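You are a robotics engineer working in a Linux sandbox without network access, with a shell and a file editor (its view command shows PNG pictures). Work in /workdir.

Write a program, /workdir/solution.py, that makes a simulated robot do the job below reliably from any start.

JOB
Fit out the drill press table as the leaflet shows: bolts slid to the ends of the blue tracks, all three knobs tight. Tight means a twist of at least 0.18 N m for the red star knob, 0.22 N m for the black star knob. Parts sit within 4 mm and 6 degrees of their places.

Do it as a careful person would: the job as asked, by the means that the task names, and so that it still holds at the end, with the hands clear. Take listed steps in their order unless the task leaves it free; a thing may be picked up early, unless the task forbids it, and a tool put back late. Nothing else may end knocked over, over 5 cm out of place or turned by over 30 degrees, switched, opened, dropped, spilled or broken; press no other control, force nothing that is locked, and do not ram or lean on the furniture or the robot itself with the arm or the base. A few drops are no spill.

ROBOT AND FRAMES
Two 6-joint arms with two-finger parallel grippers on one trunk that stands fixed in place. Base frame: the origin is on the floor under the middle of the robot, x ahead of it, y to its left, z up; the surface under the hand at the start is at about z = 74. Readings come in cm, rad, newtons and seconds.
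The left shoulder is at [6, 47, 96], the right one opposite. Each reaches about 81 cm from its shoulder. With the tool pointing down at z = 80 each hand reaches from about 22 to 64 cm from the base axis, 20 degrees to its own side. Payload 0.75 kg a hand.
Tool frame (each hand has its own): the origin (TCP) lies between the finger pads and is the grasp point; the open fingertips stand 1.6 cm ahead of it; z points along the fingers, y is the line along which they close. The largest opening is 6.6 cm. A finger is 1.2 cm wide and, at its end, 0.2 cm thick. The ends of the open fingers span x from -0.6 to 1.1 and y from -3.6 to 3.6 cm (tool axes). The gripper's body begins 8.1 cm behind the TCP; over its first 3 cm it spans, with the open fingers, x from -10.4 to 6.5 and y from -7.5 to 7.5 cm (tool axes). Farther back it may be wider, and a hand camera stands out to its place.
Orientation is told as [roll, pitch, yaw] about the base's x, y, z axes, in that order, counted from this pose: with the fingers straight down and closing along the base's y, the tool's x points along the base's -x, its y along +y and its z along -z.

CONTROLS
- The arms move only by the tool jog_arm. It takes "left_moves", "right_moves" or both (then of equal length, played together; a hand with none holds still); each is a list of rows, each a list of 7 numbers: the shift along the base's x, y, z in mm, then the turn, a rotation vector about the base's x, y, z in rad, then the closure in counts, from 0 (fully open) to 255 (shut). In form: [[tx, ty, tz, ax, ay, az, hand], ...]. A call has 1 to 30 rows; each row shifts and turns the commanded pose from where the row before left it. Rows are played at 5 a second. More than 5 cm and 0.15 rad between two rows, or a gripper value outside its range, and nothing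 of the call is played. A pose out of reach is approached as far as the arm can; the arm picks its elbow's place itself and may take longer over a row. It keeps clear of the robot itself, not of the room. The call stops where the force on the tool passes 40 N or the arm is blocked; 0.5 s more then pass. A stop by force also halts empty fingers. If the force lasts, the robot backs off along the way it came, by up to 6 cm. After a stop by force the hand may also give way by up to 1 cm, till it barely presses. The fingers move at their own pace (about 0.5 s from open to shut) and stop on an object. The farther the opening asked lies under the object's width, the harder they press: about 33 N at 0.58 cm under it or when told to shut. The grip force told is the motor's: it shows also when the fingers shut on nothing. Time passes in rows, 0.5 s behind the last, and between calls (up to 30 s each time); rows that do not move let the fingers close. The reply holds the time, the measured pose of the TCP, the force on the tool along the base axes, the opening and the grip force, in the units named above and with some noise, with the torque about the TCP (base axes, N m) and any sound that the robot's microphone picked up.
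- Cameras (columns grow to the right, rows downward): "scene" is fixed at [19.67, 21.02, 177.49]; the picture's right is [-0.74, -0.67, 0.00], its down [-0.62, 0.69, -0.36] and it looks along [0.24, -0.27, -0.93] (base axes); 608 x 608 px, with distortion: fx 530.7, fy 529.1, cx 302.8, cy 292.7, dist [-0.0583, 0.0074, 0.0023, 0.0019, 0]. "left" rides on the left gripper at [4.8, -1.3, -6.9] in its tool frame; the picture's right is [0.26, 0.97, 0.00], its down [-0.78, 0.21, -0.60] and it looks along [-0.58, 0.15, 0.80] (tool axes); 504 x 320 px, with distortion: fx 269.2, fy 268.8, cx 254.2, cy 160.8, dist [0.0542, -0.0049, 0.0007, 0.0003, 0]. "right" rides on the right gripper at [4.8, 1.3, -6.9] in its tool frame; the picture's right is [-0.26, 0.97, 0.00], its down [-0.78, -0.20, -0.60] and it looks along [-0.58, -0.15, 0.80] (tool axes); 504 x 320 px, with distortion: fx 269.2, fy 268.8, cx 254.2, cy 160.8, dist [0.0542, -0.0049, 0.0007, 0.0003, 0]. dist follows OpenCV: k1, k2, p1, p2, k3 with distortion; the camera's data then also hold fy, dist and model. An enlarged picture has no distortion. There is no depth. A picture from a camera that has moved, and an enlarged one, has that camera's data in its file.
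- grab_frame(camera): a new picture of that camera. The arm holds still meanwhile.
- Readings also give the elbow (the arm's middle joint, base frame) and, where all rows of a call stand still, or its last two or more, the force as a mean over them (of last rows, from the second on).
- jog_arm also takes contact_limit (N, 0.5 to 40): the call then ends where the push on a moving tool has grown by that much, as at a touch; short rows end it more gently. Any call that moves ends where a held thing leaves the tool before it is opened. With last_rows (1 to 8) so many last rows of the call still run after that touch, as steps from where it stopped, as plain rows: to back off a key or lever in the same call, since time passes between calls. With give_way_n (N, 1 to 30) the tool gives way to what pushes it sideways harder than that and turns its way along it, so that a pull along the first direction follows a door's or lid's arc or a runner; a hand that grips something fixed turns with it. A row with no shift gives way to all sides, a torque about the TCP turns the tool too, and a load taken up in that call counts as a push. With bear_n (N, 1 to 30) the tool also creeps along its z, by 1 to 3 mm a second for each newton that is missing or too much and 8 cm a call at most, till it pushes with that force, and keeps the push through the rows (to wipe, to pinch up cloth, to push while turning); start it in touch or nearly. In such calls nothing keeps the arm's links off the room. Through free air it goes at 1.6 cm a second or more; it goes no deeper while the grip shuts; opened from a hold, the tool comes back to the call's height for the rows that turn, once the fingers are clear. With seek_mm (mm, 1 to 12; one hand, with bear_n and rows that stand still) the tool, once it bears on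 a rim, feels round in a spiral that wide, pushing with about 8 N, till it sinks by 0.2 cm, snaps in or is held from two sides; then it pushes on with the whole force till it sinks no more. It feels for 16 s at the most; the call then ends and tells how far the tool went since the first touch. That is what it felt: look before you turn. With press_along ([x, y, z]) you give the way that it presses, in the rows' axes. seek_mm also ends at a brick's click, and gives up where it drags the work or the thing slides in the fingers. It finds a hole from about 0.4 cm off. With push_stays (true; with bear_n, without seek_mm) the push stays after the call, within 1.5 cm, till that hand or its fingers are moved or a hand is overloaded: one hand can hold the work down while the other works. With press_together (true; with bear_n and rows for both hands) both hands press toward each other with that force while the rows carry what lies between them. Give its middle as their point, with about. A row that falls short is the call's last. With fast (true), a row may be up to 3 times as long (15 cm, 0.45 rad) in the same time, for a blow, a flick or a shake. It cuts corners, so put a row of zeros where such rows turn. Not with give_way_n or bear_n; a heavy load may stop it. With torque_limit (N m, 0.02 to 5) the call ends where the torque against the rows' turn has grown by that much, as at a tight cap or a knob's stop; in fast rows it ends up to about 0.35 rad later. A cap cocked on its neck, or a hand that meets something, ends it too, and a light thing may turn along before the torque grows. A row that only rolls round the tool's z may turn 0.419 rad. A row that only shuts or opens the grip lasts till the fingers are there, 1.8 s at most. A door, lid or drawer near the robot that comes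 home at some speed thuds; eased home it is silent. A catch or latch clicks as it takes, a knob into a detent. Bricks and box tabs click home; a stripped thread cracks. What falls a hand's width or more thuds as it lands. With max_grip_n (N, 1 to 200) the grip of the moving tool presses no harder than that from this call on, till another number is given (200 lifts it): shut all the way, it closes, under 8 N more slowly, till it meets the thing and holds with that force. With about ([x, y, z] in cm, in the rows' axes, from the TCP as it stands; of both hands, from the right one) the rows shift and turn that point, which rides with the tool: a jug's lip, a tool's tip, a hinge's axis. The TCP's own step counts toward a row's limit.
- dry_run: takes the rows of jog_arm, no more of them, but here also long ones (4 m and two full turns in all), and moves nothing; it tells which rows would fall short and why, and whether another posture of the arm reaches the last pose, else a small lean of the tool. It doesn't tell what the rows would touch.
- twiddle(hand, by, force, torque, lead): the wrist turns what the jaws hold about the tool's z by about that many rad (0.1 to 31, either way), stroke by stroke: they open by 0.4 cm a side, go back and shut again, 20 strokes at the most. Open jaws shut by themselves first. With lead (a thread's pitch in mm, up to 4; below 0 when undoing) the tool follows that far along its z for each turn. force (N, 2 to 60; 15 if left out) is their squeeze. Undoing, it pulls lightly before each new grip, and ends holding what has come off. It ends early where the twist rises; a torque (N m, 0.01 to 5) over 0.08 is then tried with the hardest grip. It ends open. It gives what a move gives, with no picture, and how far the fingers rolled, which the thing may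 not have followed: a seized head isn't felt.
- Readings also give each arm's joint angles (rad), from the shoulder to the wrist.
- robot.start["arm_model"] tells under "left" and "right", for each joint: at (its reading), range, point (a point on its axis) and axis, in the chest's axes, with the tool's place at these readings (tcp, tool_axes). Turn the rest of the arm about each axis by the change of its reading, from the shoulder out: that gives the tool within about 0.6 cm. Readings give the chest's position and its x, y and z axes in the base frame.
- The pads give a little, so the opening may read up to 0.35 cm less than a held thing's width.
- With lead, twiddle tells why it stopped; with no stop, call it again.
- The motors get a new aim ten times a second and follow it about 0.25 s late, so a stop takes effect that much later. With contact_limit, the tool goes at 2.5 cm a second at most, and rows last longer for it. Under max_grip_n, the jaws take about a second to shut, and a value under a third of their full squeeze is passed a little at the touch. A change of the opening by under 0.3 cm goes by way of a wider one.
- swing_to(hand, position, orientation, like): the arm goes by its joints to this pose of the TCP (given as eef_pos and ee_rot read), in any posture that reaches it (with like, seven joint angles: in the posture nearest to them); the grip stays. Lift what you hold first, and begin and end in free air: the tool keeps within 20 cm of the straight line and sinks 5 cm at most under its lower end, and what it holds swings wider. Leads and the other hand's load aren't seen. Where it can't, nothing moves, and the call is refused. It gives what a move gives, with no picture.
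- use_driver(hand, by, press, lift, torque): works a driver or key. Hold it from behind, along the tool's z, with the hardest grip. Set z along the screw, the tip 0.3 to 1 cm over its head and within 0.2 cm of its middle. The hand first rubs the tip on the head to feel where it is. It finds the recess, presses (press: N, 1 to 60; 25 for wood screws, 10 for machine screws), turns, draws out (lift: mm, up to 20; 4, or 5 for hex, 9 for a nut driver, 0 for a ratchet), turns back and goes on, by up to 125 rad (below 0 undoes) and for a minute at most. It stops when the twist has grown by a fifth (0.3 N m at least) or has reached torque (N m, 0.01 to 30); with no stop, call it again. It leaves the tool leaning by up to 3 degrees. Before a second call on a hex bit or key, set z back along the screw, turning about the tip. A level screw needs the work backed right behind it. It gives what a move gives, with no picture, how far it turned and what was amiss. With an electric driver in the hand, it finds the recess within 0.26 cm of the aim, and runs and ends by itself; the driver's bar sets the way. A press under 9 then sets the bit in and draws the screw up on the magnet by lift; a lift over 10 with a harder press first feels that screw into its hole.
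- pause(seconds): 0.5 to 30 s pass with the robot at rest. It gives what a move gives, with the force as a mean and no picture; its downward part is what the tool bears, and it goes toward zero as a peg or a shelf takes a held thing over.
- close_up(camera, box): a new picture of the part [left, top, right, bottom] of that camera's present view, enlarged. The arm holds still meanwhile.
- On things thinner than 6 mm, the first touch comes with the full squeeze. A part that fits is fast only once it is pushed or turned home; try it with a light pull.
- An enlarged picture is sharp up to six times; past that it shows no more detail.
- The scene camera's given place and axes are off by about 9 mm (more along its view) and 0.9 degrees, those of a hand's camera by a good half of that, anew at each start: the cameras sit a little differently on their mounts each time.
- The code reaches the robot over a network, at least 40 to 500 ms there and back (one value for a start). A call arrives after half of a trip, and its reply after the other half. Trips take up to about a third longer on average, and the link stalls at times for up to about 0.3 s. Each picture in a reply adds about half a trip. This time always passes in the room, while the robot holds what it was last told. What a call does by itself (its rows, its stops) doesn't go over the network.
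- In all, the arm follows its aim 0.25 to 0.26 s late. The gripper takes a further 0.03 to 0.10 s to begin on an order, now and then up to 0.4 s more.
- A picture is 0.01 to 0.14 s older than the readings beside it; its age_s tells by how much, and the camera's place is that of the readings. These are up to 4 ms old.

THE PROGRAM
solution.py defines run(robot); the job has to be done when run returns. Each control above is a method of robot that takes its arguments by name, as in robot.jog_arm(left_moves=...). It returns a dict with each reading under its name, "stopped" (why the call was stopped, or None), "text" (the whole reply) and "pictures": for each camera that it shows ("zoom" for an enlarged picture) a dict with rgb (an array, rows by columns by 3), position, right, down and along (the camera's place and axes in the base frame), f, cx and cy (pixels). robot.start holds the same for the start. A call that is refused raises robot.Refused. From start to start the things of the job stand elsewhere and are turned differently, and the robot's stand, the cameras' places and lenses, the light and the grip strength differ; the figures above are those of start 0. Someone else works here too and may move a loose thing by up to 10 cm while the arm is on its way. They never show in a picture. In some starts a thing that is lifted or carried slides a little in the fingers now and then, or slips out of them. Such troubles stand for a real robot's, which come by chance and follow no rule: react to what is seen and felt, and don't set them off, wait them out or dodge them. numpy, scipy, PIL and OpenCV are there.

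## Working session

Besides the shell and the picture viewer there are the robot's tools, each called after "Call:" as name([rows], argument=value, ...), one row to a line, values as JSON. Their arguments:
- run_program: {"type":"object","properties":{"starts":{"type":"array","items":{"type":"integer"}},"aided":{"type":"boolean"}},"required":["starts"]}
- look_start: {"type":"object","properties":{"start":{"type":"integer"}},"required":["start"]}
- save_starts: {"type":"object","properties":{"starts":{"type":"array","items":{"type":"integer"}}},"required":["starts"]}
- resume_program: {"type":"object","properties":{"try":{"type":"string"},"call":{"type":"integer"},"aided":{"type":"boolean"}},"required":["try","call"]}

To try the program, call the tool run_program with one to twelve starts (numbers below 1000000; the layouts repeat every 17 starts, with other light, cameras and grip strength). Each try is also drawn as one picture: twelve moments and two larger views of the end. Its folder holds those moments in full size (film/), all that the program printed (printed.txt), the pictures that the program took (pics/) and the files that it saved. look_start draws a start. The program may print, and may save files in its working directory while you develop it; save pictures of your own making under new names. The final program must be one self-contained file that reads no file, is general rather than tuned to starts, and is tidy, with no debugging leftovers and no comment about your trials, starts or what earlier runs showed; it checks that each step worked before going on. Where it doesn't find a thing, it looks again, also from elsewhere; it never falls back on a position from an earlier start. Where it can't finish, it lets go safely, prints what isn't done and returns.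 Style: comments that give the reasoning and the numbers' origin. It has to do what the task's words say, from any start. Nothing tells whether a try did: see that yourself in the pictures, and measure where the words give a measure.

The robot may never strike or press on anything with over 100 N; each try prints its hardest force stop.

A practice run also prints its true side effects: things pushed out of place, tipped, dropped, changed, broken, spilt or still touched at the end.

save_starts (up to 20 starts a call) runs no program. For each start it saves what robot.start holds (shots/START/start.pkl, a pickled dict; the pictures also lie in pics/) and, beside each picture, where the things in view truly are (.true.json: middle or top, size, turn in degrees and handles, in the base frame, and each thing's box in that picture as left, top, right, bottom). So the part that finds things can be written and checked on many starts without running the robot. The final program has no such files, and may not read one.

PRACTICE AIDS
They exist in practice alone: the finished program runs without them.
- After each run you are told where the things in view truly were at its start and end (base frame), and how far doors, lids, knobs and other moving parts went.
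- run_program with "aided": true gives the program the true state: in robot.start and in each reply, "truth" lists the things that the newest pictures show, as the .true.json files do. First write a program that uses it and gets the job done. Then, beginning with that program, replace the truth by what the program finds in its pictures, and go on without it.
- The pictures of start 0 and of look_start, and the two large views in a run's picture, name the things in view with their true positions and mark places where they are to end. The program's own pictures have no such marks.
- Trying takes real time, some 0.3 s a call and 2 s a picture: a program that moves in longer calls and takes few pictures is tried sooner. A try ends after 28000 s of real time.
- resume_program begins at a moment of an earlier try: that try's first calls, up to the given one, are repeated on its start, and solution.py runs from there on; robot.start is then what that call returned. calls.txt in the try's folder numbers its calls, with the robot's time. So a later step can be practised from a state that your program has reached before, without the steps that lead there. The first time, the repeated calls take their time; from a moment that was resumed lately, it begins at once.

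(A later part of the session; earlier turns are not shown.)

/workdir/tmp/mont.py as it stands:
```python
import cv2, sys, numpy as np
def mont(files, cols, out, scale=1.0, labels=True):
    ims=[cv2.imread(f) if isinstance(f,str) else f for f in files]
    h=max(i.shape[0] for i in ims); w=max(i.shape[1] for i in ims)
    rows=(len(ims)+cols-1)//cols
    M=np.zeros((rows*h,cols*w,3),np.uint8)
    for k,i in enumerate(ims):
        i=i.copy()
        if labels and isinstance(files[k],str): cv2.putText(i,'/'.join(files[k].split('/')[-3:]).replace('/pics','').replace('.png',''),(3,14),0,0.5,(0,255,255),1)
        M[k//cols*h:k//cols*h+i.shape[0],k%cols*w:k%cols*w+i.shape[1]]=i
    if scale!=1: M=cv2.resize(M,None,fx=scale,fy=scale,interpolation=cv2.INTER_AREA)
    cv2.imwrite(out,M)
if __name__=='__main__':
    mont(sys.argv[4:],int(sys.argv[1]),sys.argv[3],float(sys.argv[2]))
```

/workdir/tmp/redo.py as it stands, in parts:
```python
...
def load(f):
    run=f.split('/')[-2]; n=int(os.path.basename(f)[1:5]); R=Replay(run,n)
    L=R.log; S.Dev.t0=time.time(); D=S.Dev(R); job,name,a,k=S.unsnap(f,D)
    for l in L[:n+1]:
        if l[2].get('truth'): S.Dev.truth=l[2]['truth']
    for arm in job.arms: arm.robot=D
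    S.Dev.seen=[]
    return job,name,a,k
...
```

```bash
cd /workdir; cat src/k_job.py src/dev.py src/exp9.py
```

```text
# ---------------------------------------------------------------- the job

class Job(Planner):
    """The leaflet's steps."""

    def __init__(self, robot):
        super().__init__(robot)
        add, around = self.add, range(0, 360, 15)
        # The table is gripped by the strip between its pocket and its front edge.
        strip = POCKET_Y - POCKET_WIDTH / 2 - TRACK_MOUTH
        self.table = add(Part, "table", TABLE, strip, (0, TRACK_MOUTH + strip / 2, 2.0), 0.45,
                         (0, 180))
        self.board = add(Thing, "hardware board", BOARD)
        self.fence = add(Part, "fence", FENCE, 4.0, (0, 0, 2.6), 1.0, (0, 180), detour=2.0)
        self.insert = add(Part, "insert", INSERT, 5.6, (0, 0, 1.1), 0.4, (0, 90, 180, 270))
        self.block = add(Part, "stop block", STOP_BLOCK, 3.6, (0, 0, 3.35), 0.45, (90, 270))
        # A knob is held in two opposite hollows, on the axis that the wrist turns about.
        self.knobs = [add(Part, name, shape, width, (0, 0, 1.55), 0.8, range(0, 360, 60), side=0)
                      for name, shape, width in [("black knob", BLACK_KNOB, 3.55)] * 2
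                      + [("red knob", RED_KNOB, 2.65)]]
        self.bolts = [add(Part, "bolt", BOLT, 0.79, (0, 0, 4.6), 0.8, around, opening=2.8,
                          detour=3.0) for _ in range(2)]
        # A washer overhangs its rib on two sides; there the fingers get past it.
        self.washers = [add(Part, "washer", WASHER, 2.4, (0, 0, WASHER_TOP / 2), 0.3,
                            (60, 90, 120, 240, 270, 300), opening=3.8, detour=3.0)
                        for _ in range(2)]
        self.leaflet = add(Thing, "leaflet", LEAFLET)
        self.parts = [*self.bolts, self.insert, self.fence, *self.washers, *self.knobs[:2],
                      self.block, self.knobs[2]]
        for parts, places, z in ((self.bolts, BOLT_PLACES, BOLT_SEAT),
                                 (self.washers, WASHER_PLACES, RIB_TOP)):
            for part, x in zip(parts, places):
                part.put(shift(x, 0, z), part.resting(0.1) * (1, 1, 1, 1, 1, 0.5), self.board)

    def assign_seats(self):
        """Of two like parts, the one that lies farther left goes to the track farther left."""
        def leftward(parts):
            return sorted(parts, key=lambda part: part.pose()[1, 3])

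        table, fence = self.table, self.fence
        tracks = np.array([-TRACK_X, TRACK_X]) * (1 if table.pose()[1, 0] > 0 else -1)
        fence_top = TABLE_TOP + FENCE_TOP - CHANNEL_FLOOR  # above a bolt's foot
        free = BOLT_LENGTH - fence_top  # of a bolt, above the fence
        for x, bolt, washer, knob in zip(tracks, leftward(self.bolts), leftward(self.washers),
                                         leftward(self.knobs[:2])):
            bolt.seat = Seat(table, shift(x, FENCE_Y, CHANNEL_FLOOR))
            bolt.entrance = Seat(table, shift(x, TRACK_MOUTH - HEAD_LENGTH / 2 - 0.3,
                                              (CHANNEL_FLOOR + CHANNEL_ROOF - HEAD_HEIGHT) / 2))
            washer.seat = Seat(bolt, shift(z=fence_top), free, free - 0.5)
            knob.seat = Seat(bolt, shift(z=fence_top + WASHER_TOP), free - WASHER_TOP,
                             free - WASHER_TOP - 0.1, upright=True)
        self.insert.seat = Seat(table, shift(0, POCKET_Y, POCKET_FLOOR), 1.4, 0.85)
        fence.seat = Seat(table, shift(0, FENCE_Y, TABLE_TOP), FENCE_TOP + free)
        self.block.seat = Seat(fence, shift(STUD_X, 0, FENCE_TOP - BLOCK_ROOF), BLOCK_ROOF, 0.3)
        block_top = FENCE_TOP + BLOCK_TOP - BLOCK_ROOF
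        self.knobs[2].seat = Seat(fence, shift(STUD_X, 0, block_top), STUD_TOP - block_top,
                                  STUD_TOP - block_top - 0.1, upright=True)

    # ---- getting ready

    def survey(self):
        """Find everything. Seeing the same things from the hands calibrates the arms."""
        for arm in self.arms:
            self.park(arm)
        for arm in self.arms:
            if not any(self.calibrate(arm) for _ in range(3)):
                raise Failed(f"the {arm.side} camera does not show its fingers")
        self.find([self.leaflet], needed=False)
        self.find([self.table, self.board, self.fence, self.insert, self.block, *self.knobs])
        for arm in self.arms:
            own = min((self.fence, self.board),
                      key=lambda thing: norm(thing.pose()[:3, 3] - arm.chain.shoulder))
            for thing in (self.table, own):
                picture = self.visit(arm, thing)
                for other in self.things:
                    if other.known and not other.parent and other not in (thing, self.leaflet):
                        self.fit(picture, other, 0.65)
        self.assign_seats()

    def place_table(self):
        """Slide the table to where the hands reach its seats, after clearing the way."""
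        for _ in range(8):
            way, blocking = self.route()
            if not blocking and not way.any():
                return
            for part in blocking:
                self.set_aside(part, *self.detours(part, way))
            if not blocking:
                self.pull(way)
        raise Failed("the table does not get to its place")

    def pull(self, way):
        table = self.table
        places = spread_over(table.pose(), way)
        worst = np.maximum.accumulate(self.holding(table, places), 1)
        arm, last = self.fetch(table, places, worst - 0.3 * np.arange(len(way))[:, None])
        if norm(step_of(inv(places[0]) @ table.pose())[:3]) < 1.5:
            start = arm.pose()
            arm.follow([arm.joints_for(shift(*s) @ start) for s in way[:last + 1]], 1.5)
            arm.settle(shift(*way[last]) @ start, tolerance=0.3, tries=2)
        T = table.pose()
        self.let_go(arm, Seat(None, level(*T[:2, 3], BENCH, yaw_of(T))), table.resting(0.7))
        self.visit(arm, table)

    def set_aside(self, part, spots, costs):
        """Set a part down on the best of these spots."""
        table = self.table.pose()
        arm, k = self.fetch(part, shift(z=0.6) @ spots, costs)
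        seat = (Seat(self.table, inv(table) @ spots[k]) if spots[k, 2, 3] > BENCH + 1
                else Seat(None, spots[k]))
        self.lower(arm, seat)
        self.let_go(arm, seat, part.resting(0.25))
        self.spot(arm, self.close_look(arm, part), part)

    def bring(self, part):
        """Get a part into a hand that can take it to its seat, if need be by a detour."""
        seat = part.entrance or part.seat
        for detours_made in range(3):
            targets = seat.pose(z=seat.entry + 0.5) @ part.turns
            seating = self.seating(part, self.table.pose()[None])[:, 0]
            direct = self.choose(part, targets, seating)[3] - part.detour - 2 * detours_made
            if direct < 0:
                break
            spots, costs = self.detours(part, np.zeros((1, 3)))
            if direct <= self.choose(part, shift(z=0.6) @ spots, costs)[3]:
                break
            self.set_aside(part, spots, costs)
        return self.fetch(part, targets, seating)[0]

    # ---- the steps

    def feed(self, bolt):
        """Bring a bolt's head into the mouth of its track.

        The head has only 1 mm of play up and down. But its nose fits 3.5 mm
        deep between the lips, so it comes in high, sinks there onto the
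        channel's floor, and goes on from that height.
        """
        arm, seat = self.bring(bolt), bolt.entrance
        facing = self.aim(arm, seat, 0)

        def goal(forward, up):
            return seat.pose(0, forward, up) @ facing @ inv(bolt.local())

        self.travel(arm, arm.drawn_in(goal(-0.7, 4)))
        self.watch(arm, seat)
        for up in (0.3, 0.3, 0.5, 0.15, 0.6):
            arm.follow(arm.line(goal(-0.7, up + 0.3)), 1.5)
            self.watch(arm, seat, 8)
            foot = bolt.local()[:3, 3]
            arm.settle(goal(0, up), foot, 0.12, 6)
            arm.settle(goal(0.35, up), foot, (0.12, 0.12, 0.15), 3)
            arm.settle(goal(0.8, up), foot, 0.25, 2)
            arm.settle(goal(0.9, up - 0.5), foot, (0.3, 0.3, 0.12), 3)
            arm.settle(goal(1.6, -0.05), foot, 0.25, 2)
            self.watch(arm, seat, 8)
            if seat.miss(bolt)[1] > 1.0:
                return self.slide(arm, goal(1.6, 0))
        raise Failed("the bolt does not go into its track")

    def slide(self, arm, start):
        """Slide the held bolt towards the end of its track, as far as this grip reaches."""
        bolt, along = arm.held, self.table.pose()[:3, 1]
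        left = -bolt.seat.miss(bolt)[1] + 0.2  # a little more, to be sure that it is home
        poses = spread_over(start, np.outer(np.linspace(0, left, int(left) + 2), along))
        poses = poses[np.cumprod(np.isfinite(arm.chain.strain(poses, -0.4))) > 0]
        for leg in np.array_split(poses, len(poses) // 5 + 1):
            if not arm.follow([arm.joints_for(T) for T in leg], 1.0):
                break
            arm.settle(leg[-1], tolerance=0.12, tries=2)
        short = min(bolt.seat.miss(bolt)[1], 0)
        self.let_go(arm, Seat(self.table, bolt.seat.local @ shift(y=short)),
                    SEATED * (0.5, 3, 1, 3, 3, 3))
        return self.inspect(arm, bolt, bolt.seat) and bolt.seat.miss(bolt)[1] > -0.13

    def fit_bolt(self, bolt):
        home = self.feed(bolt)
        for _ in range(4):
            if home:
                return
            way = spread_over(bolt.pose(), np.outer(
                np.linspace(0, -bolt.seat.miss(bolt)[1], 8), self.table.pose()[:3, 1]))
            worst = np.maximum.accumulate(self.holding(bolt, way), 1)
            arm = self.fetch(bolt, way, worst - 0.5 * np.arange(8)[:, None])[0]
            home = self.slide(arm, shift(z=0.05) @ arm.pose())
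        if not home:
            raise Failed("the bolt does not slide to the end of its track")

    def fit_plain(self, part):
        arm = self.bring(part)
        self.lower(arm, part.seat)
        self.let_go(arm, part.seat)
        if not self.inspect(arm, part, part.seat):
            raise Failed(f"the {part.name} does not sit in its place")

    def fit_knob(self, knob):
        arm = self.bring(knob)
        self.lower(arm, knob.seat)
        red = knob.shape is RED_KNOB
        for _ in range(6):
            arm.note(self.robot.twiddle(hand=arm.side, by=12.0, force=15, torque=0.3,
                                        lead=1.0 if red else 1.25))
            arm.picture()
            say(arm.q, arm.gap, knob.seat.miss(knob)[:3], versus(self, knob))
        arm.held, arm.closure = None, 0
        arm.command = arm.q
        arm.follow(arm.line(shift(z=3) @ arm.pose()), 1.5)
        arm.swing(arm.q)
        arm.held = knob
        self.let_go(arm, knob.seat, SEATED * (1, 1, 1, 1, 1, 20))
        if not self.inspect(arm, knob, knob.seat):
            raise Failed(f"the {knob.name} does not sit in its place")

    def do(self):
        self.survey()
        self.place_table()
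        for part in self.parts:
            (self.fit_bolt if part.entrance else
             self.fit_knob if part.seat.upright else self.fit_plain)(part)
        for arm in self.arms:
            self.park(arm)


def run(robot):
    Job(robot).do()
# ================================================================ development only
import ctypes, gzip, os, pickle, sys, threading, time, traceback, types
np.set_printoptions(precision=2, suppress=True, linewidth=200)
LIMIT = 2400; TRUTH = {}
class Dev:
    n = 0; shares = []; seen = []; log = []; truth = {}; pics = 0; t0 = 0; t = 0; k = 0
    def __init__(s, robot):
        s.r = robot; s.start = robot.start; s.Refused = robot.Refused; s.keep('start', {}, robot.start)
    def keep(s, name, kw, r):
        d = {k: v for k, v in r.items() if k not in ('pictures', 'text')}
        if r.get('stopped') or name not in ('jog_arm', 'grab_frame', 'close_up', 'start', 'swing_to'):
            note('   #%d %s %s' % (Dev.n, name, ' | '.join(l for l in r['text'].split('\n') if not l.startswith(('left_', 'right_', 'chest', 't:')) and 'joints allow' not in l)))
        else:
            for l in r['text'].split('\n'):
                if 'sound' in l or 'heard' in l: note('   #%d %s' % (Dev.n, l))
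        Dev.t = r.get('t', Dev.t); Dev.log.append((name, kw, d))
        if r.get('truth'):
            Dev.truth = r['truth']
            for t in r['truth']: TRUTH[t['name'], tuple(t['centre'])] = t
    def __getattr__(s, name):
        def call(**kw):
            if time.time() - Dev.t0 > LIMIT: raise KeyboardInterrupt('watchdog')
            Dev.n += 1; Dev.pics += name in ('grab_frame', 'close_up')
            r = getattr(s.r, name)(**kw); s.keep(name, kw, r); return r
        return call
def note(*a):
    if os.environ.get('MOCK') or os.environ.get('NOSNAP'): print(*a, flush=True)
    else:
        with open('trace.txt', 'a') as f: print(*a, file=f)
def say(*a): note('[%d t%.0f]' % (Dev.n, Dev.t), *a)
def true_of(name):
    return [(t['centre'], t['yaw'], t['tilt']) for t in Dev.truth if name in t['name']]
def overlay(picture, thing, others, label):
    back = inv(picture.camera.pose())
    scene = [(t.shape, back @ t.pose(), t.pose()[2, :3]) for t in {thing, *others} if t.known]
    e = Edges(picture, thing.shape, back @ thing.pose(), scene)
    if not hasattr(picture, 'vis'):
        picture.vis = np.ascontiguousarray(np.clip(picture.rgb[..., ::-1], 0, 255).astype(np.uint8)); Dev.k += 1; picture.tag = '%04d_%d' % (Dev.n, Dev.k % 10); picture.line = 0
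    if len(e.points):
        e.scan(3); off, ok = e.pick(np.zeros(len(e.points)), 1.5)
        for q, o in zip(e.pixels, ok): cv2.circle(picture.vis, tuple(np.rint(q * 16).astype(int).tolist()), 14, (0, 255, 0) if o else (255, 0, 255), -1, cv2.LINE_AA, 4)
    picture.line += 1
    cv2.putText(picture.vis, label, (3, picture.vis.shape[0] + 8 - 13 * picture.line), 0, 0.42, (0, 255, 255), 1)
    cv2.imwrite('o%s.jpg' % picture.tag, picture.vis, [1, 88])
_align = align
def align(picture, thing, others, *a, **k):
    r = _align(picture, thing, others, *a, **k); Dev.shares.append('%s %.2f' % (thing.name[:5], r[0] or -1))
    return r
_fit = Cell.fit
def fit(self, picture, thing, *a, **k):
    Dev.shares = []; r = _fit(self, picture, thing, *a, **k); Dev.seen.append(' '.join(Dev.shares[:1] + [s.split()[-1] for s in Dev.shares[1:]]))
    if not os.environ.get('MOCK') and any('-1' not in s for s in Dev.shares): overlay(picture, thing, self.scenery(), Dev.seen[-1] + ' %s' % r)
    return r
Cell.fit = fit
_confirm = Cell.confirm
def confirm(self, eye, picture, thing, *a):
    Dev.shares = []; r = _confirm(self, eye, picture, thing, *a); Dev.seen.append('?' + ' '.join(Dev.shares) + ' %d' % r); return r
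Cell.confirm = confirm
def truth_for(thing):
    key = {'table': 'press table', 'black knob': 'black', 'red knob': 'red star', 'fence': 'cherry fence'}.get(thing.name, thing.name)
    c = apply(thing.pose(), thing.shape.high[2] / 2 * UP); ts = [t for t in Dev.truth if key in t['name']]
    return min(ts, key=lambda t: norm(c - t['centre'])) if ts else None
def versus(job, part):
    """Belief and truth of a part in the table's axes."""
    T = inv(job.table.pose()) @ part.pose(); c = apply(T, part.shape.high[2] / 2 * UP)
    s = '%s bel %s y%.0f t%.1f' % (part.name, c, np.degrees(yaw_of(T)), np.degrees(np.arccos(min(1, T[2, 2]))))
    a, b = truth_for(part), truth_for(job.table)
    if a and b:
        B = level(*b['centre'][:2], BENCH, yaw_of(job.table.pose()) + np.clip(wrap(np.radians(b['yaw']) - yaw_of(job.table.pose())), -1, 1) * (abs(wrap(np.radians(b['yaw']) - yaw_of(job.table.pose()))) > .02))
        s += ' | true-bel %s y%.0f tilt %s' % (apply(inv(B), a['centre']) - c, np.degrees(wrap(np.radians(a['yaw'] - b['yaw']) - yaw_of(T), part.shape.period)), a['tilt'])
    return s
def named_shapes():
    return {**{k: v for k, v in globals().items() if isinstance(v, Shape)}}
def register():
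    m = types.ModuleType('solution'); m.__dict__.update(globals()); sys.modules['solution'] = m
    for v in list(globals().values()):
        if isinstance(v, type) and v.__module__ == __name__: v.__module__ = 'solution'
def snap(job, name, a, k):
    if os.environ.get('MOCK') or os.environ.get('NOSNAP'): return
    names = {id(v): n for n, v in named_shapes().items()}
    class P(pickle.Pickler):
        def persistent_id(s, o):
            if isinstance(o, Shape): return ('shape', names.get(id(o)))
            if isinstance(o, Dev): return ('robot',)
            if isinstance(o, dict) and 'stopped' in o: return ('reply', pickle.dumps({k: v for k, v in o.items() if k not in ('pictures', 'arm_model')}))
            if isinstance(o, np.ndarray) and o.ndim == 3 and o.size > 300000: return ('rgb', getattr(o, 'shape'))
    with gzip.open('s%04d_%s.pkl' % (Dev.n, name), 'wb', 1) as f: P(f).dump((job, name, a, k, Dev.n, Dev.pics))
def unsnap(path, robot):
    class U(pickle.Unpickler):
        def persistent_load(s, p):
            return named_shapes().get(p[1]) if p[0] == 'shape' else robot if p[0] == 'robot' else pickle.loads(p[1]) if p[0] == 'reply' else None
        def find_class(s, module, name):
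            return globals()[name] if module == 'solution' else super().find_class(module, name)
    job, name, a, k, Dev.n, Dev.pics = U(gzip.open(path)).load()
    for arm in job.arms: arm.note(arm.reply) if 0 else refresh(arm)
    return job, name, a, k
def refresh(arm):
    if not hasattr(arm, 'jaws'): arm.jaws = arm.fingers[0]; arm.jaws.name = 'fingers'; arm.jaws.put(np.eye(4), np.zeros(6), arm)
    arm.jaws.shape = jaws_shape(round(arm.gap, 2))
def trace(cls, name, after=None, before=None):
    f = getattr(cls, name)
    def g(self, *a, **k):
        if not any(isinstance(x, Picture) for x in a): snap(self, name, a, k)
        if before: say(name, before(self, *a, **k))
        r = f(self, *a, **k)
        if after: say(name, after(self, r, *a, **k), '<%s>' % ', '.join(Dev.seen[-5:])); Dev.seen = []
        return r
    setattr(cls, name, g)
def errs(j):
    out = []
    for t in j.things:
        if not t.known or t.parent: continue
        key = {'table': 'press table', 'black knob': 'black', 'red knob': 'red star', 'fence': 'cherry fence'}.get(t.name, t.name)
        ts = [x for x in TRUTH.values() if key in x['name']]; P = t.pose()
        if ts and t.name != 'leaflet':
            x = min(ts, key=lambda x: norm(P[:2, 3] - x['centre'][:2])); out.append('%s %.1f/%.0f' % (t.name[:3], norm(P[:2, 3] - x['centre'][:2]), np.degrees(wrap(yaw_of(P) - np.radians(x['yaw']), t.shape.period))))
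    return ' '.join(out) + ' leaf %s' % j.leaflet.known + ' off ' + ' '.join(str(np.rint(j.belief.x[a.offsets] * 1e3).astype(int)) for a in j.arms)
trace(Job, 'calibrate', lambda j, r, arm: '%s %s' % (r, j.belief.x[arm.camera.own][:3])); trace(Job, 'visit')
for _n in ('fit_bolt', 'fit_plain', 'fit_knob', 'place_table'): trace(Job, _n)
trace(Job, 'survey', lambda j, r: errs(j))
trace(Job, 'route', lambda j, r: '%s %s cost %.1f' % (r[0][-1], [t.name for t in r[1]], j.plan_cost))
trace(Job, 'grasp', lambda j, r, arm, part, grip: '%s %s %s gap %.2f lean %.0f miss %s' % (arm.side, part.name, r, arm.gap, np.degrees(np.arccos(-arm.pose()[2, 2])), arm.miss(part.pose() @ grip, part.pad)[:3]))
trace(Job, 'watch', lambda j, r, arm, seat, *a: 'miss %s %s hand %s F %s %s' % (seat.miss(arm.held)[:3], np.degrees(seat.miss(arm.held)[3:]).round(), apply(arm.held.local(), arm.held.middle) - arm.held.pad, np.round(arm.reply[arm.side + '_force']), versus(j, arm.held).split('|')[-1]))
trace(Job, 'inspect', lambda j, r, arm, part, seat: '%s %s %s' % (r, seat.miss(part)[:3], versus(j, part)))
trace(Job, 'set_aside', lambda j, r, part, *a: versus(j, part))
trace(Job, 'pull', lambda j, r, way: errs(j))
def guarded(main):
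    def run(robot):
        register(); Dev.t0 = time.time(); me = threading.get_ident(); done = threading.Event()
        def dog():
            last = -1
            while not done.wait(120):
                if Dev.n == last or time.time() - Dev.t0 > LIMIT + 60:
                    print('WATCHDOG', flush=True)
                    ctypes.pythonapi.PyThreadState_SetAsyncExc(ctypes.c_ulong(me), ctypes.py_object(KeyboardInterrupt))
                    if not done.wait(60): os._exit(3)
                last = Dev.n
        threading.Thread(target=dog, daemon=True).start()
        try: main(Dev(robot))
        except BaseException as e:
            m = '%r at %s' % (e, ' '.join('%s:%d' % (f.name, f.lineno) for f in traceback.extract_tb(e.__traceback__) if f.name != 'g')); print(m); say(m)
        finally:
            done.set(); print('end; pictures', Dev.pics, 'cpu %.0f real %.0f' % (time.process_time(), time.time() - Dev.t0)); pickle.dump(Dev.log, open('log.pkl', 'wb'))
    return run
def resumed(robot):
    import base64, io
    job, name, a, k = unsnap(io.BytesIO(base64.b64decode(SNAP)), robot)
    for arm in job.arms: arm.robot = robot; arm.reply = robot.start
    return job, name, a, k
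def run(robot):
    job, name, a, k = resumed(robot)
    job.watch(*a, **k)
    arm = a[0]; knob = arm.held; S = arm.side
    def show(tag):
        r = arm.reply; z = arm.pose()[:3, 2]; t = truth_for(knob) or {}; tb = truth_for(job.table)
        say(tag, 'q6 %.3f lag %.0f Tz %.2f F %s gap %.2f gf %.0f miss %s' % (arm.q[5], 1e3 * (arm.command[5] - arm.q[5]), np.dot(r[S + '_torque'], z), np.round(r[S + '_force']), arm.gap, r[S + '_gripper_force'], arm.miss(T(), knob.pad)[:3]), t.get('centre'), t.get('yaw'), t.get('tilt'), tb['centre'][:2], tb['yaw'], r['stopped'] and r['stopped'][:30])
    centre = knob.seat.pose(z=0.55 + knob.middle[2])[:3, 3].copy()
    def T():
        X = arm.pose(); X[:3, 3] += centre - apply(X, knob.pad); return X
    def roll(by, pace, sink=0.0, **o):
        n = int(abs(by) / pace) + 1
        dq = arm.joints_for(shift(z=-sink) @ arm.pose()) - arm.q if sink else np.zeros(6)
        dq[5] = by
        return arm.play([arm.command + dq * s for s in np.arange(1, n + 1) / n], **o)
    arm.held = None
    arm.grip(0, 15); show('start')
    for stroke in range(14):
        q0 = arm.q[5]
        ok = roll(min(2.6 - arm.q[5], 4.3), 0.145, 0.08, torque_limit=0.1); centre[2] -= 0.125 * (arm.q[5] - q0) / 6.28
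        show('fwd %d' % stroke)
        if not ok:
            for i in range(25):
                roll(0.02, 0.1); show(' tighten')
                if abs(np.dot(arm.reply[S + '_torque'], arm.pose()[:3, 2])) > 0.42: break
            break
        arm.grip(5.2); show('open')
        try: roll(-4.19, 0.4)
        except robot.Refused as e: say('refused', e); roll(-4.19, 0.145)
        show('back')
        arm.settle(T(), knob.pad, 0.12, 3); show('settled')
        arm.grip(0, 15); show('shut')
    arm.grip(6.0); show('open')
    job.close_look(arm, knob); arm.picture()
```

```bash
cd /workdir; cat tmp/mock.py tmp/mockrun.py tmp/mockall.sh tmp/redo.py tmp/ed.py tmp/plan.py; ls shots | tr '\n' ' '; ls runs/011_start1 | head -30; cat runs/011_start1/trace.txt | head -30
```

```text
"""Kinematic mock robot: checks row limits and reach, no physics. Pictures are the start's."""
import pickle,json,numpy as np,sys
sys.path.insert(0,'/workdir/tmp')
from lib import Chain,pose,squared,turn,turn_of,norm,inv,JOINTS,SAG,FRICTION,DOWN,TICK,Rotation,Picture
class Mock:
    class Refused(Exception): pass
    def __init__(s,n):
        s.start=pickle.load(open('/workdir/shots/%d/start.pkl'%n,'rb'))
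        s.truth=json.load(open('/workdir/shots/%d/pics/000_scene.true.json'%n))['things']; s.start['truth']=s.truth
        ch=pose(squared(s.start['chest axes']),s.start['chest position']); s.t=0; s.calls=0
        s.a={}
        for k in ('left','right'):
            c=Chain(s.start['arm_model'][k],ch); q=np.array(s.start[k+'_joint angles'])[JOINTS]
            s.a[k]=dict(c=c,q=q,T=c.forward(q+SAG)[0],g=0,m=inv(c.forward(q)[0])@Picture(s.start['pictures'][k],None).read)
    def reply(s):
        s.calls+=1
        if s.calls>20000: raise KeyboardInterrupt('too many calls')
        r=dict(t=s.t,stopped=None,text='',truth=s.truth)
        for k,a in s.a.items():
            q=np.round(a['q']/TICK)*TICK; T=a['c'].forward(q)[0]
            r[k+'_eef_pos']=T[:3,3]; r[k+'_ee_rot']=Rotation.from_matrix(T[:3,:3]@DOWN).as_euler('xyz'); r[k+'_finger_gap']=6.6*(1-a['g']/255)
            r[k+'_force']=[0,0,0]; r[k+'_torque']=[0,0,0]; r[k+'_gripper_force']=0; r[k+'_joint angles']=list(np.insert(q,2,0))
        return r
    def jog_arm(s,left_moves=None,right_moves=None,**kw):
        for k,rows in (('left',left_moves),('right',right_moves)):
            if not rows: continue
            a=s.a[k]; assert 1<=len(rows)<=30
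            for r in rows:
                assert np.isfinite(r).all() and norm(np.array(r[:3]))<=50 and norm(np.array(r[3:6]))<=0.15 and 0<=r[6]<=255,r
                a['T']=pose(turn(r[3:6])@a['T'][:3,:3],a['T'][:3,3]+np.array(r[:3])/10); a['g']=r[6]
                c=a['c'].inverse(a['T']); assert norm(a['c'].forward(c)[0][:3,3]-a['T'][:3,3])<0.3,('out of reach',k,a['T'][:3,3])
                a['q']=np.clip(a['q'],c-SAG*1.2-FRICTION*.9,c-SAG*1.2+FRICTION*.9); s.t+=0.2
                assert a['c'].forward(a['q'])[0][2,3]>73.5,'in the bench'
        s.t+=0.7; return s.reply()
    def pic(s,k):
        p=dict(s.start['pictures'][k])
        if k in s.a:
            a=s.a[k]; T=a['c'].forward(np.round(a['q']/TICK)*TICK)[0]@a['m']; p.update(right=T[:3,0],down=T[:3,1],along=T[:3,2],position=T[:3,3])
        s.t+=0.2; s.calls+=1; return p
    def grab_frame(s,camera): return dict(text='',pictures={camera:s.pic(camera)})
    def close_up(s,camera,box): return dict(text='',pictures={'zoom':s.pic(camera)})
    def swing_to(s,hand,position,orientation,like=None):
        a=s.a[hand]; a['T']=pose(Rotation.from_euler('xyz',orientation).as_matrix()@DOWN,position); a['q']=a['c'].inverse(a['T']); return s.reply()
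    def pause(s,seconds): s.t+=seconds; return s.reply()
    def twiddle(s,hand,**kw): s.a[hand]['g']=0; return s.reply()
"""Kinematic run of the whole job with perception stubbed by the truth."""
import sys,os; os.environ['MOCK']='1'; sys.path[:0]=['/workdir','/workdir/tmp']
import numpy as np, solution as S, mock
from lay import truth
def main(n,quiet=False):
    tr=truth(n); R=mock.Mock(n)
    def find(j,things,needed=True):
        for a in j.arms: j.park(a)
        if j.outline is None:
            o=S.Survey(S.Picture(R.start['pictures']['scene'],j.camera)).bench(); j.outline=S.apply(S.inv(j.camera.pose()),np.c_[S.rectangle(min(27,np.sort(o[:,0])[1]),88,-60,70),np.full(4,74)])
        k=0
        for t in things:
            if t.name=='leaflet': t.put(S.level(67,2,74,-np.pi/2),np.zeros(6)); continue
            key={'table':'press table','black knob':'black','red knob':'red star','fence':'cherry fence'}.get(t.name,t.name)
            g=[x for x in tr if key in x['name']]; x=g[k if key=='black' else 0]; k+=key=='black'
            t.put(S.level(*x['centre'][:2],74,np.radians(x['yaw'])),np.zeros(6))
    S.Cell.find=find; S.Cell.fit=lambda *a,**k:True; S.Picture.cover=lambda *a:None
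    g=S.Arm.grip
    def grip(a,gap,force=200):
        import inspect
        f=inspect.currentframe().f_back
        g(a,f.f_locals['part'].width if gap==0 else gap,force)
    S.Arm.grip=grip
    S.run(R)
if __name__=='__main__': main(int(sys.argv[1]))
cd /workdir/tmp/w; L=${@:-$(seq 0 16)}
echo $L | tr ' ' '\n' | OMP_NUM_THREADS=1 xargs -P2 -I{} sh -c 'timeout 250 python3 ../mockrun.py {} > m{}.txt 2>&1'
for n in $L; do echo "$n: aside: $(grep '] set_aside' m$n.txt | awk '{print $5}' | tr '\n' ' ') pulls $(grep -c ' pull ' m$n.txt) leans $(grep '] grasp' m$n.txt | sed 's/.*grasp \(.\)[a-z]* \(..\).*lean \([0-9]*\).*/\1\2\3/' | tr '\n' ' ') $(grep 'Failed\|Error' m$n.txt | tail -1) $(tail -1 m$n.txt | cut -d' ' -f1,2)"; done
"""Re-run recorded steps with the present code: redo.py run glob [slip]"""
import sys,os,glob,re; os.environ['NOSNAP']='1'; sys.path[:0]=['/workdir','/workdir/tmp']
import solution as S, numpy as np, time
from replay import Replay, End
out='/workdir/tmp/w'; os.chdir(out)
def load(f):
    run=f.split('/')[-2]; n=int(os.path.basename(f)[1:5]); R=Replay(run,n)
    L=R.log; S.Dev.t0=time.time(); D=S.Dev(R); job,name,a,k=S.unsnap(f,D)
    for l in L[:n+1]:
        if l[2].get('truth'): S.Dev.truth=l[2]['truth']
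    for arm in job.arms: arm.robot=D
    S.Dev.seen=[]
    return job,name,a,k
if __name__=='__main__':
    for f in glob.glob('o*.jpg'): os.remove(f)
    for pat in sys.argv[1:]:
        for f in sorted(glob.glob('/workdir/runs/'+pat)):
            job,name,a,k=load(f)
            if name=='watch' and os.environ.get('SLIP'): a=(a[0],a[1],float(os.environ['SLIP']),*a[3:])
            try: getattr(job,name)(*a,**k)
            except (S.Failed,End) as e: print(f[-30:],repr(e),S.Dev.seen)
def sub(f,a,b):
    s=open('/workdir/src/'+f).read(); assert a in s,(f,a[:70]); open('/workdir/src/'+f,'w').write(s.replace(a,b,1))
def between(f,a,b,new):
    s=open('/workdir/src/'+f).read(); i=s.index(a); j=s.index(b,i+1) if b else len(s); open('/workdir/src/'+f,'w').write(s[:i]+new+s[j:])
from lay import *
import mock,sys,time
from multiprocessing import Pool
def make(n):
    J=Job(mock.Mock(n)); tr=truth(n)
    pic=Picture(J.robot.start['pictures']['scene'],J.camera); S=Survey(pic)
    def get(name): return [level(*t['centre'][:2],74,np.radians(t['yaw'])) for t in tr if name in t['name'] and 'leaf' not in t['name']]
    for t,name,k in ((J.table,'table',0),(J.board,'board',0),(J.fence,'fence',0),(J.insert,'insert',0),(J.block,'block',0),(J.knobs[0],'black',0),(J.knobs[1],'black',1),(J.knobs[2],'red',0)):
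        g=get(name)
        if len(g)>k: t.put(g[k],np.zeros(6))
        else: print(n,'missing',name); t.put(level(45,-45,74,0),np.zeros(6))
    J.leaflet.put(level(68,2,74,-np.pi/2),np.zeros(6)); J.stock_board(); J.assign_seats()
    o=S.bench(); x0=np.sort(o[:,0])[1]
    J.outline=apply(inv(J.camera.pose()),np.c_[rectangle(EDGE.get(n,x0),88,-60,70),np.full(4,74)]); return J,x0
EDGE={}
def one(n):
    J,x0=make(n); t0=time.time(); im=canvas(n); cv2.line(im,tuple(px([x0,70]).tolist()),tuple(px([x0,-70]).tolist()),(0,150,0))
    T=J.table.pose(); g=J.holding(J.table,T).min()
    try: way,hit=J.route()
    except Failed as e: print(n,e,'grip',g); return im
    E=shift(*way[-1])@T
    for b in [FOOTPRINT]+LANES: cv2.polylines(im,[px(apply(E,np.c_[b,np.zeros(4)]))],True,(0,160,0),1)
    cv2.polylines(im,[px(way+T[:3,3])],False,(255,0,255),2)
    print(n,'edge',x0,'grip %.1f cost %.1f'%(g,J.plan_cost),way[-1][:2],[t.name for t in hit],' '.join('%.1f%s'%((min(e)[0]),'*'*int(e[1]<e[0])) for e in [[np.array([x[0]]) for x in J.effort(p,E[None])] for p in J.parts]),'%.0fs'%(time.time()-t0),flush=True)
    return im
if __name__=='__main__':
    show(Pool(2).map(one,range(17),1),cols=4,scale=.9)
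0 1 10 11 12 13 14 15 16 2 3 4 5 6 7 8 9 calls.txt
film
film.png
log.pkl
o0296_1.jpg
pics
printed.txt
s0295_watch.pkl
solution.py
trace.txt
[296 t553] watch miss [0.41 1.37 0.56] [ 1. -1.  2.] hand [-0.23 -0.01 -0.2 ] F [0. 1. 6.]  true-bel [0.06 0.02 0.08] y0 tilt 1 <black 0.15 0.82, table 0.29 0.81, bolt -1.00>
[297 t559] start q6 -0.051 lag 7 Tz -0.01 F [-3. -2.  4.] gap 3.57 gf 17 miss [-0.52 -0.99  0.17] [44.7, -7.5, 82.1] -133.0 1 [36.0, -0.7] 168.0 None
[298 t567] fwd 0 q6 2.599 lag 8 Tz -0.03 F [-4. -5.  5.] gap 3.57 gf 17 miss [-0.64 -0.88  0.09] [44.6, -8.1, 82.0] 75.0 3 [36.0, -0.7] 168.0 None
[299 t569] open q6 2.598 lag 9 Tz -0.03 F [ 1.  1. -0.] gap 5.17 gf 0 miss [-0.63 -0.89  0.08] [29.5, -15.7, 75.1] -152.0 0 [36.0, -0.7] 168.0 None
[300 t572] back q6 -1.579 lag -4 Tz 0.08 F [3. 2. 2.] gap 5.17 gf 0 miss [-0.52 -0.81  0.53] [29.5, -15.7, 75.1] -152.0 0 [36.0, -0.7] 168.0 None
[303 t576] settled q6 -1.587 lag 8 Tz -0.03 F [ 8.  7. -6.] gap 5.17 gf 0 miss [-0.12  0.01 -0.06] [29.5, -15.7, 75.1] -152.0 0 [36.0, -0.7] 168.0 None
[304 t580] shut q6 -1.587 lag 8 Tz 0.02 F [ 3.  4. -5.] gap 0.00 gf 0 miss [-0.16 -0.05 -0.15] [29.5, -15.7, 75.1] -152.0 0 [36.0, -0.7] 168.0 None
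[305 t586] fwd 1 q6 2.594 lag 13 Tz -0.05 F [-5. -4. -7.] gap 0.00 gf 0 miss [ 0.03  0.1  -0.29] [29.5, -15.7, 75.1] -152.0 0 [36.0, -0.7] 168.0 None
[306 t588] open q6 2.601 lag 6 Tz -0.01 F [-4. -4. -6.] gap 5.20 gf 0 miss [ 0.02  0.04 -0.35] [29.5, -15.7, 75.1] -152.0 0 [36.0, -0.7] 168.0 None
[307 t591] back q6 -1.576 lag -6 Tz 0.01 F [18. 17. -3.] gap 5.20 gf 0 miss [-0.03 -0.06 -0.39] [29.5, -15.7, 75.1] -152.0 0 [36.0, -0.7] 168.0 None
[308 t592] settled q6 -1.587 lag 5 Tz -0.07 F [4. 5. 5.] gap 5.20 gf 0 miss [ 0.05  0.02 -0.03] [29.5, -15.7, 75.1] -152.0 0 [36.0, -0.7] 168.0 None
[309 t596] shut q6 -1.585 lag 3 Tz -0.02 F [-7. -6.  2.] gap 0.01 gf 26 miss [0.18 0.14 0.33] [29.5, -15.7, 75.1] -152.0 0 [36.0, -0.7] 168.0 None
[310 t602] fwd 2 q6 2.585 lag 18 Tz -0.06 F [1. 2. 3.] gap 0.01 gf 26 miss [0.15 0.15 0.29] [29.5, -15.7, 75.1] -152.0 0 [36.0, -0.7] 168.0 None
[311 t604] open q6 2.587 lag 15 Tz -0.04 F [3. 4. 1.] gap 5.21 gf 0 miss [0.18 0.13 0.28] [29.5, -15.7, 75.1] -152.0 0 [36.0, -0.7] 168.0 None
[312 t607] back q6 -1.580 lag -7 Tz 0.09 F [-6. -7.  2.] gap 5.21 gf 0 miss [0.11 0.12 0.21] [29.5, -15.7, 75.1] -152.0 0 [36.0, -0.7] 168.0 None
[314 t609] settled q6 -1.584 lag 9 Tz -0.00 F [-5. -3.  3.] gap 5.21 gf 0 miss [ 0.01 -0.01  0.04] [29.5, -15.7, 75.1] -152.0 0 [36.0, -0.7] 168.0 None
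[315 t613] shut q6 -1.581 lag 6 Tz -0.03 F [-10.  -9.   0.] gap 0.00 gf 26 miss [0.09 0.18 0.29] [29.5, -15.7, 75.1] -152.0 0 [35.8, -0.9] 167.0 None
[316 t619] fwd 3 q6 2.593 lag 13 Tz -0.03 F [-10.  -9.   3.] gap 0.00 gf 26 miss [ 0.24 -0.01  0.24] [29.5, -15.7, 75.1] -152.0 0 [35.8, -0.9] 167.0 None
[317 t622] open q6 2.596 lag 11 Tz 0.04 F [10.  9.  2.] gap 5.23 gf 0 miss [ 0.24 -0.06  0.22] [29.5, -15.7, 75.1] -152.0 0 [35.8, -0.9] 167.0 None
[318 t625] back q6 -1.583 lag -1 Tz -0.02 F [-8. -8. -0.] gap 5.23 gf 0 miss [0.25 0.1  0.36] [29.5, -15.7, 75.1] -152.0 0 [35.8, -0.9] 167.0 None
[320 t627] settled q6 -1.590 lag 12 Tz -0.02 F [-18. -18.  -0.] gap 5.23 gf 0 miss [-0.05  0.09 -0.03] [29.5, -15.7, 75.1] -152.0 0 [35.8, -0.9] 167.0 None
[321 t631] shut q6 -1.590 lag 12 Tz -0.03 F [-6. -6.  2.] gap 0.08 gf 0 miss [-0.07  0.05 -0.03] [29.5, -15.7, 75.1] -152.0 0 [35.8, -0.9] 167.0 None
[322 t637] fwd 4 q6 2.592 lag 20 Tz -0.06 F [-3. -4.  2.] gap 0.08 gf 0 miss [-0.07 -0.07 -0.15] [29.5, -15.7, 75.1] -152.0 0 [35.8, -0.9] 167.0 None
[323 t639] open q6 2.594 lag 18 Tz 0.02 F [4. 3. 1.] gap 5.22 gf 0 miss [-0.06 -0.09 -0.14] [29.5, -15.7, 75.1] -152.0 0 [35.8, -0.9] 167.0 None
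[324 t642] back q6 -1.580 lag 1 Tz 0.02 F [-10. -10.   2.] gap 5.22 gf 0 miss [-0.02 -0.1  -0.07] [29.5, -15.7, 75.1] -152.0 0 [35.8, -0.9] 167.0 None
[324 t642] settled q6 -1.580 lag 1 Tz 0.02 F [-10. -10.   2.] gap 5.22 gf 0 miss [-0.02 -0.1  -0.07] [29.5, -15.7, 75.1] -152.0 0 [35.8, -0.9] 167.0 None
[325 t646] shut q6 -1.584 lag 6 Tz 0.04 F [4. 5. 4.] gap 0.00 gf 26 miss [-0.06 -0.13 -0.  ] [29.5, -15.7, 75.1] -152.0 0 [35.8, -0.9] 167.0 None
[326 t653] fwd 5 q6 2.589 lag 17 Tz -0.03 F [-2. -3.  1.] gap 0.00 gf 26 miss [-0.07 -0.16 -0.05] [29.5, -15.7, 75.1] -152.0 0 [35.8, -0.9] 167.0 None
[327 t655] open q6 2.597 lag 8 Tz 0.01 F [1. 2. 1.] gap 5.20 gf 0 miss [-0.04 -0.13 -0.03] [29.5, -15.7, 75.1] -152.0 0 [35.8, -0.9] 167.0 None
[328 t658] back q6 -1.576 lag -8 Tz 0.03 F [-15. -15.  -1.] gap 5.20 gf 0 miss [ 0.05 -0.06  0.12] [29.5, -15.7, 75.1] -152.0 0 [35.8, -0.9] 167.0 None
```

View /workdir/start0/pics/000_scene.png

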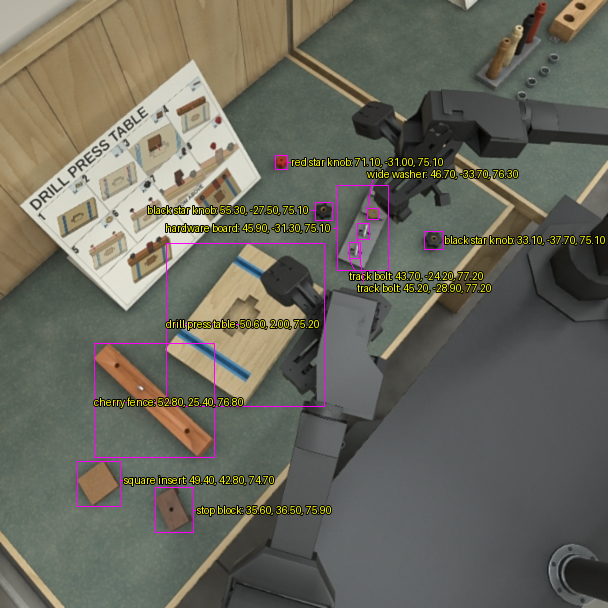

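```bash
cd /workdir; ls runs/010_start1 | head -80 | tr '\n' ' '; grep -n "knob\|black" runs/010_start1/printed.txt | cut -c1-260 | tail -22; python3 - <<'E'
import pickle
s=pickle.load(open('/workdir/shots/1/start.pkl','rb'))
print(s['arm_model']['left']['range'])
E
```

```text
calls.txt film film.png log.pkl o0004_1.jpg o0006_2.jpg o0009_3.jpg o0011_4.jpg o0021_5.jpg o0023_6.jpg o0027_7.jpg o0029_8.jpg o0033_9.jpg o0035_0.jpg o0046_1.jpg o0051_2.jpg o0053_3.jpg o0060_4.jpg o0062_5.jpg o0073_6.jpg o0084_7.jpg o0090_8.jpg o0092_9.jpg o0110_0.jpg o0115_1.jpg o0117_2.jpg o0124_3.jpg o0126_4.jpg o0139_5.jpg o0146_6.jpg o0149_7.jpg o0151_8.jpg o0166_9.jpg o0171_0.jpg o0173_1.jpg o0178_2.jpg o0180_3.jpg o0186_4.jpg o0191_5.jpg o0195_6.jpg o0197_7.jpg o0203_8.jpg o0205_9.jpg o0213_0.jpg o0217_1.jpg o0222_2.jpg o0227_3.jpg o0229_4.jpg o0234_5.jpg o0236_6.jpg o0248_7.jpg o0253_8.jpg o0256_9.jpg o0258_0.jpg o0262_1.jpg o0264_2.jpg o0276_3.jpg o0281_4.jpg o0284_5.jpg o0286_6.jpg o0290_7.jpg o0292_8.jpg o0296_9.jpg o0315_0.jpg pics printed.txt s0000_survey.pkl s0002_calibrate.pkl s0007_calibrate.pkl s0019_visit.pkl s0021_visit.pkl s0023_visit.pkl s0027_visit.pkl s0029_grasp.pkl s0029_place_table.pkl s0029_pull.pkl s0029_route.pkl s0044_visit.pkl s0046_fit_bolt.pkl s0046_grasp.pkl 3:[29 t71 r101] survey tab 0.3/0 har 0.3/0 fen 0.3/0 ins 0.4/-0 sto 0.4/-0 bla 0.3/-1 bla 0.2/-0 red 0.4/-0 leaf True off [  5   8  -6 -14  -8  -2] [  9  -4  -3 -32 -12  24] <inser -1.00, stop  -1.00, black 1.00, black -1.00, red k 0.93>
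43:[288 t542 r548] grasp right black knob True gap 3.55 lean 0 miss [-0.13  0.1   0.01] <black 1.00, black 0.94>
44:[290 t545 r554] watch miss [-0.14 -0.14  4.46] [ 1. -1.  2.] hand [ 0.05 -0.01 -0.06] F [-18. -19.  -2.]  true-bel [0.18 0.06 0.07] y-1 tilt 0 <black 0.68 0.76 0.75, table 0.92, bolt -1.00>
45:[292 t550 r559] watch miss [-0.03 -0.1   1.25] [-1. -0. -0.] hand [ 0.06 -0.01 -0.08] F [-6. -6.  2.]  true-bel [ 0.12 -0.01  0.08] y0 tilt 2 <black 0.78, table 0.87, bolt -1.00>
46:[296 t554 r566] watch miss [0.14 0.07 0.5 ] [ 0. -0.  0.] hand [ 0.06 -0.01 -0.09] F [4. 4. 5.]  true-bel [0.09 0.09 0.13] y0 tilt 1 <black 0.82, table 0.86, bolt -1.00>
48:[298 t588 r605] [0.77 0.86 0.97 0.05 1.36 3.04] 3.9 [-0.02  0.07  1.21] black knob bel [-9.55  6.09  8.58] y0 t4.1 | true-bel [ 0.01  0.13 -0.58] y28 tilt 1
50:[300 t615 r630] [0.77 0.86 0.98 0.06 1.35 3.04] 3.91 [-0.15  0.04  1.02] black knob bel [-9.42  6.12  8.38] y0 t4.4 | true-bel [-0.    0.02 -0.48] y17 tilt 0
52:[302 t643 r657] [0.77 0.86 0.97 0.07 1.36 2.56] 3.91 [-0.06  0.08  1.27] black knob bel [-9.52  6.08  8.63] y27 t4.5 | true-bel [ 0.09  0.06 -0.73] y-19 tilt 0
54:[304 t696 r695] [0.76 0.89 0.97 0.08 1.32 2.56] 3.54 [-0.04  0.31 -0.76] black knob bel [-9.56  5.86  6.6 ] y26 t5.0 | true-bel [0.02 0.37 1.3 ] y12 tilt 1
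56:[306 t723 r734] [0.76 0.88 0.98 0.08 1.32 2.86] 3.66 [-0.08  0.22 -0.56] black knob bel [-9.52  5.95  6.81] y10 t5.2 | true-bel [-0.08  0.06  1.09] y22 tilt 1
58:[308 t762 r764] [0.75 0.9  0.96 0.08 1.33 3.06] 6.61 [ 0.35  0.32 -0.65] black knob bel [-9.96  5.89  6.71] y-3 t5.5 | true-bel [0.46 0.14 1.19] y-25 tilt 0
59:[315 t771 r776] inspect False [-0.12  0.1   0.15] black knob bel [-9.36  6.11  7.57] y-28 t0.5 | true-bel [-0.12 -0.04  0.33] y-0 tilt 0 <table 0.73 0.77, black 0.82>
70:     self.fit_knob if part.seat.upright else self.fit_plain)(part)
74:  File "solution.py", line 1852, in fit_knob
75:    raise Failed(f"the {knob.name} does not sit in its place")
76:solution.Failed: the black knob does not sit in its place
[[-3.05433, 3.05433], [-1.81514, 1.22173], [0.0, 0.0], [0.03491, 3.10669], [-3.05433, 3.05433], [-1.8326, 2.19911], [-3.05433, 3.05433]]
```

```bash
cd /workdir; sed -n 47,68p runs/010_start1/printed.txt | grep -v "^\[" | cut -c1-700; python3 tmp/mont.py 3 0.7 tmp/m.png runs/010_start1/o0290_7.jpg runs/010_start1/o0292_8.jpg runs/010_start1/o0296_9.jpg runs/010_start1/o0315_0.jpg runs/010_start1/o0284_5.jpg runs/010_start1/o0276_3.jpg
```

```text
   #297 twiddle fingers rolled: 2.67 | strokes: 5 | stopped: the arm has no room for the strokes
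   #299 twiddle fingers rolled: 0.244 | strokes: 3 | stopped: the arm has no room for the strokes
   #301 twiddle fingers rolled: 0.209 | strokes: 3 | stopped: the arm has no room for the strokes
   #303 twiddle fingers rolled: 0.593 | strokes: 3 | stopped: the arm has no room for the strokes
   #305 twiddle fingers rolled: 0.244 | strokes: 3 | stopped: the arm has no room for the strokes
   #307 twiddle stopped: the force on the tool changed by as much as was asked; the commanded pose is now the measured one | fingers rolled: 0.017 | strokes: 1
Traceback (most recent call last):
  File "solution.py", line 2000, in run
    try: main(Dev(robot))
         ~~~~^^^^^^^^^^^^
  File "solution.py", line 1865, in run
    Job(robot).do()
    ~~~~~~~~~~~~~^^
  File "solution.py", line 1858, in do
    (self.fit_bolt if part.entrance else
```

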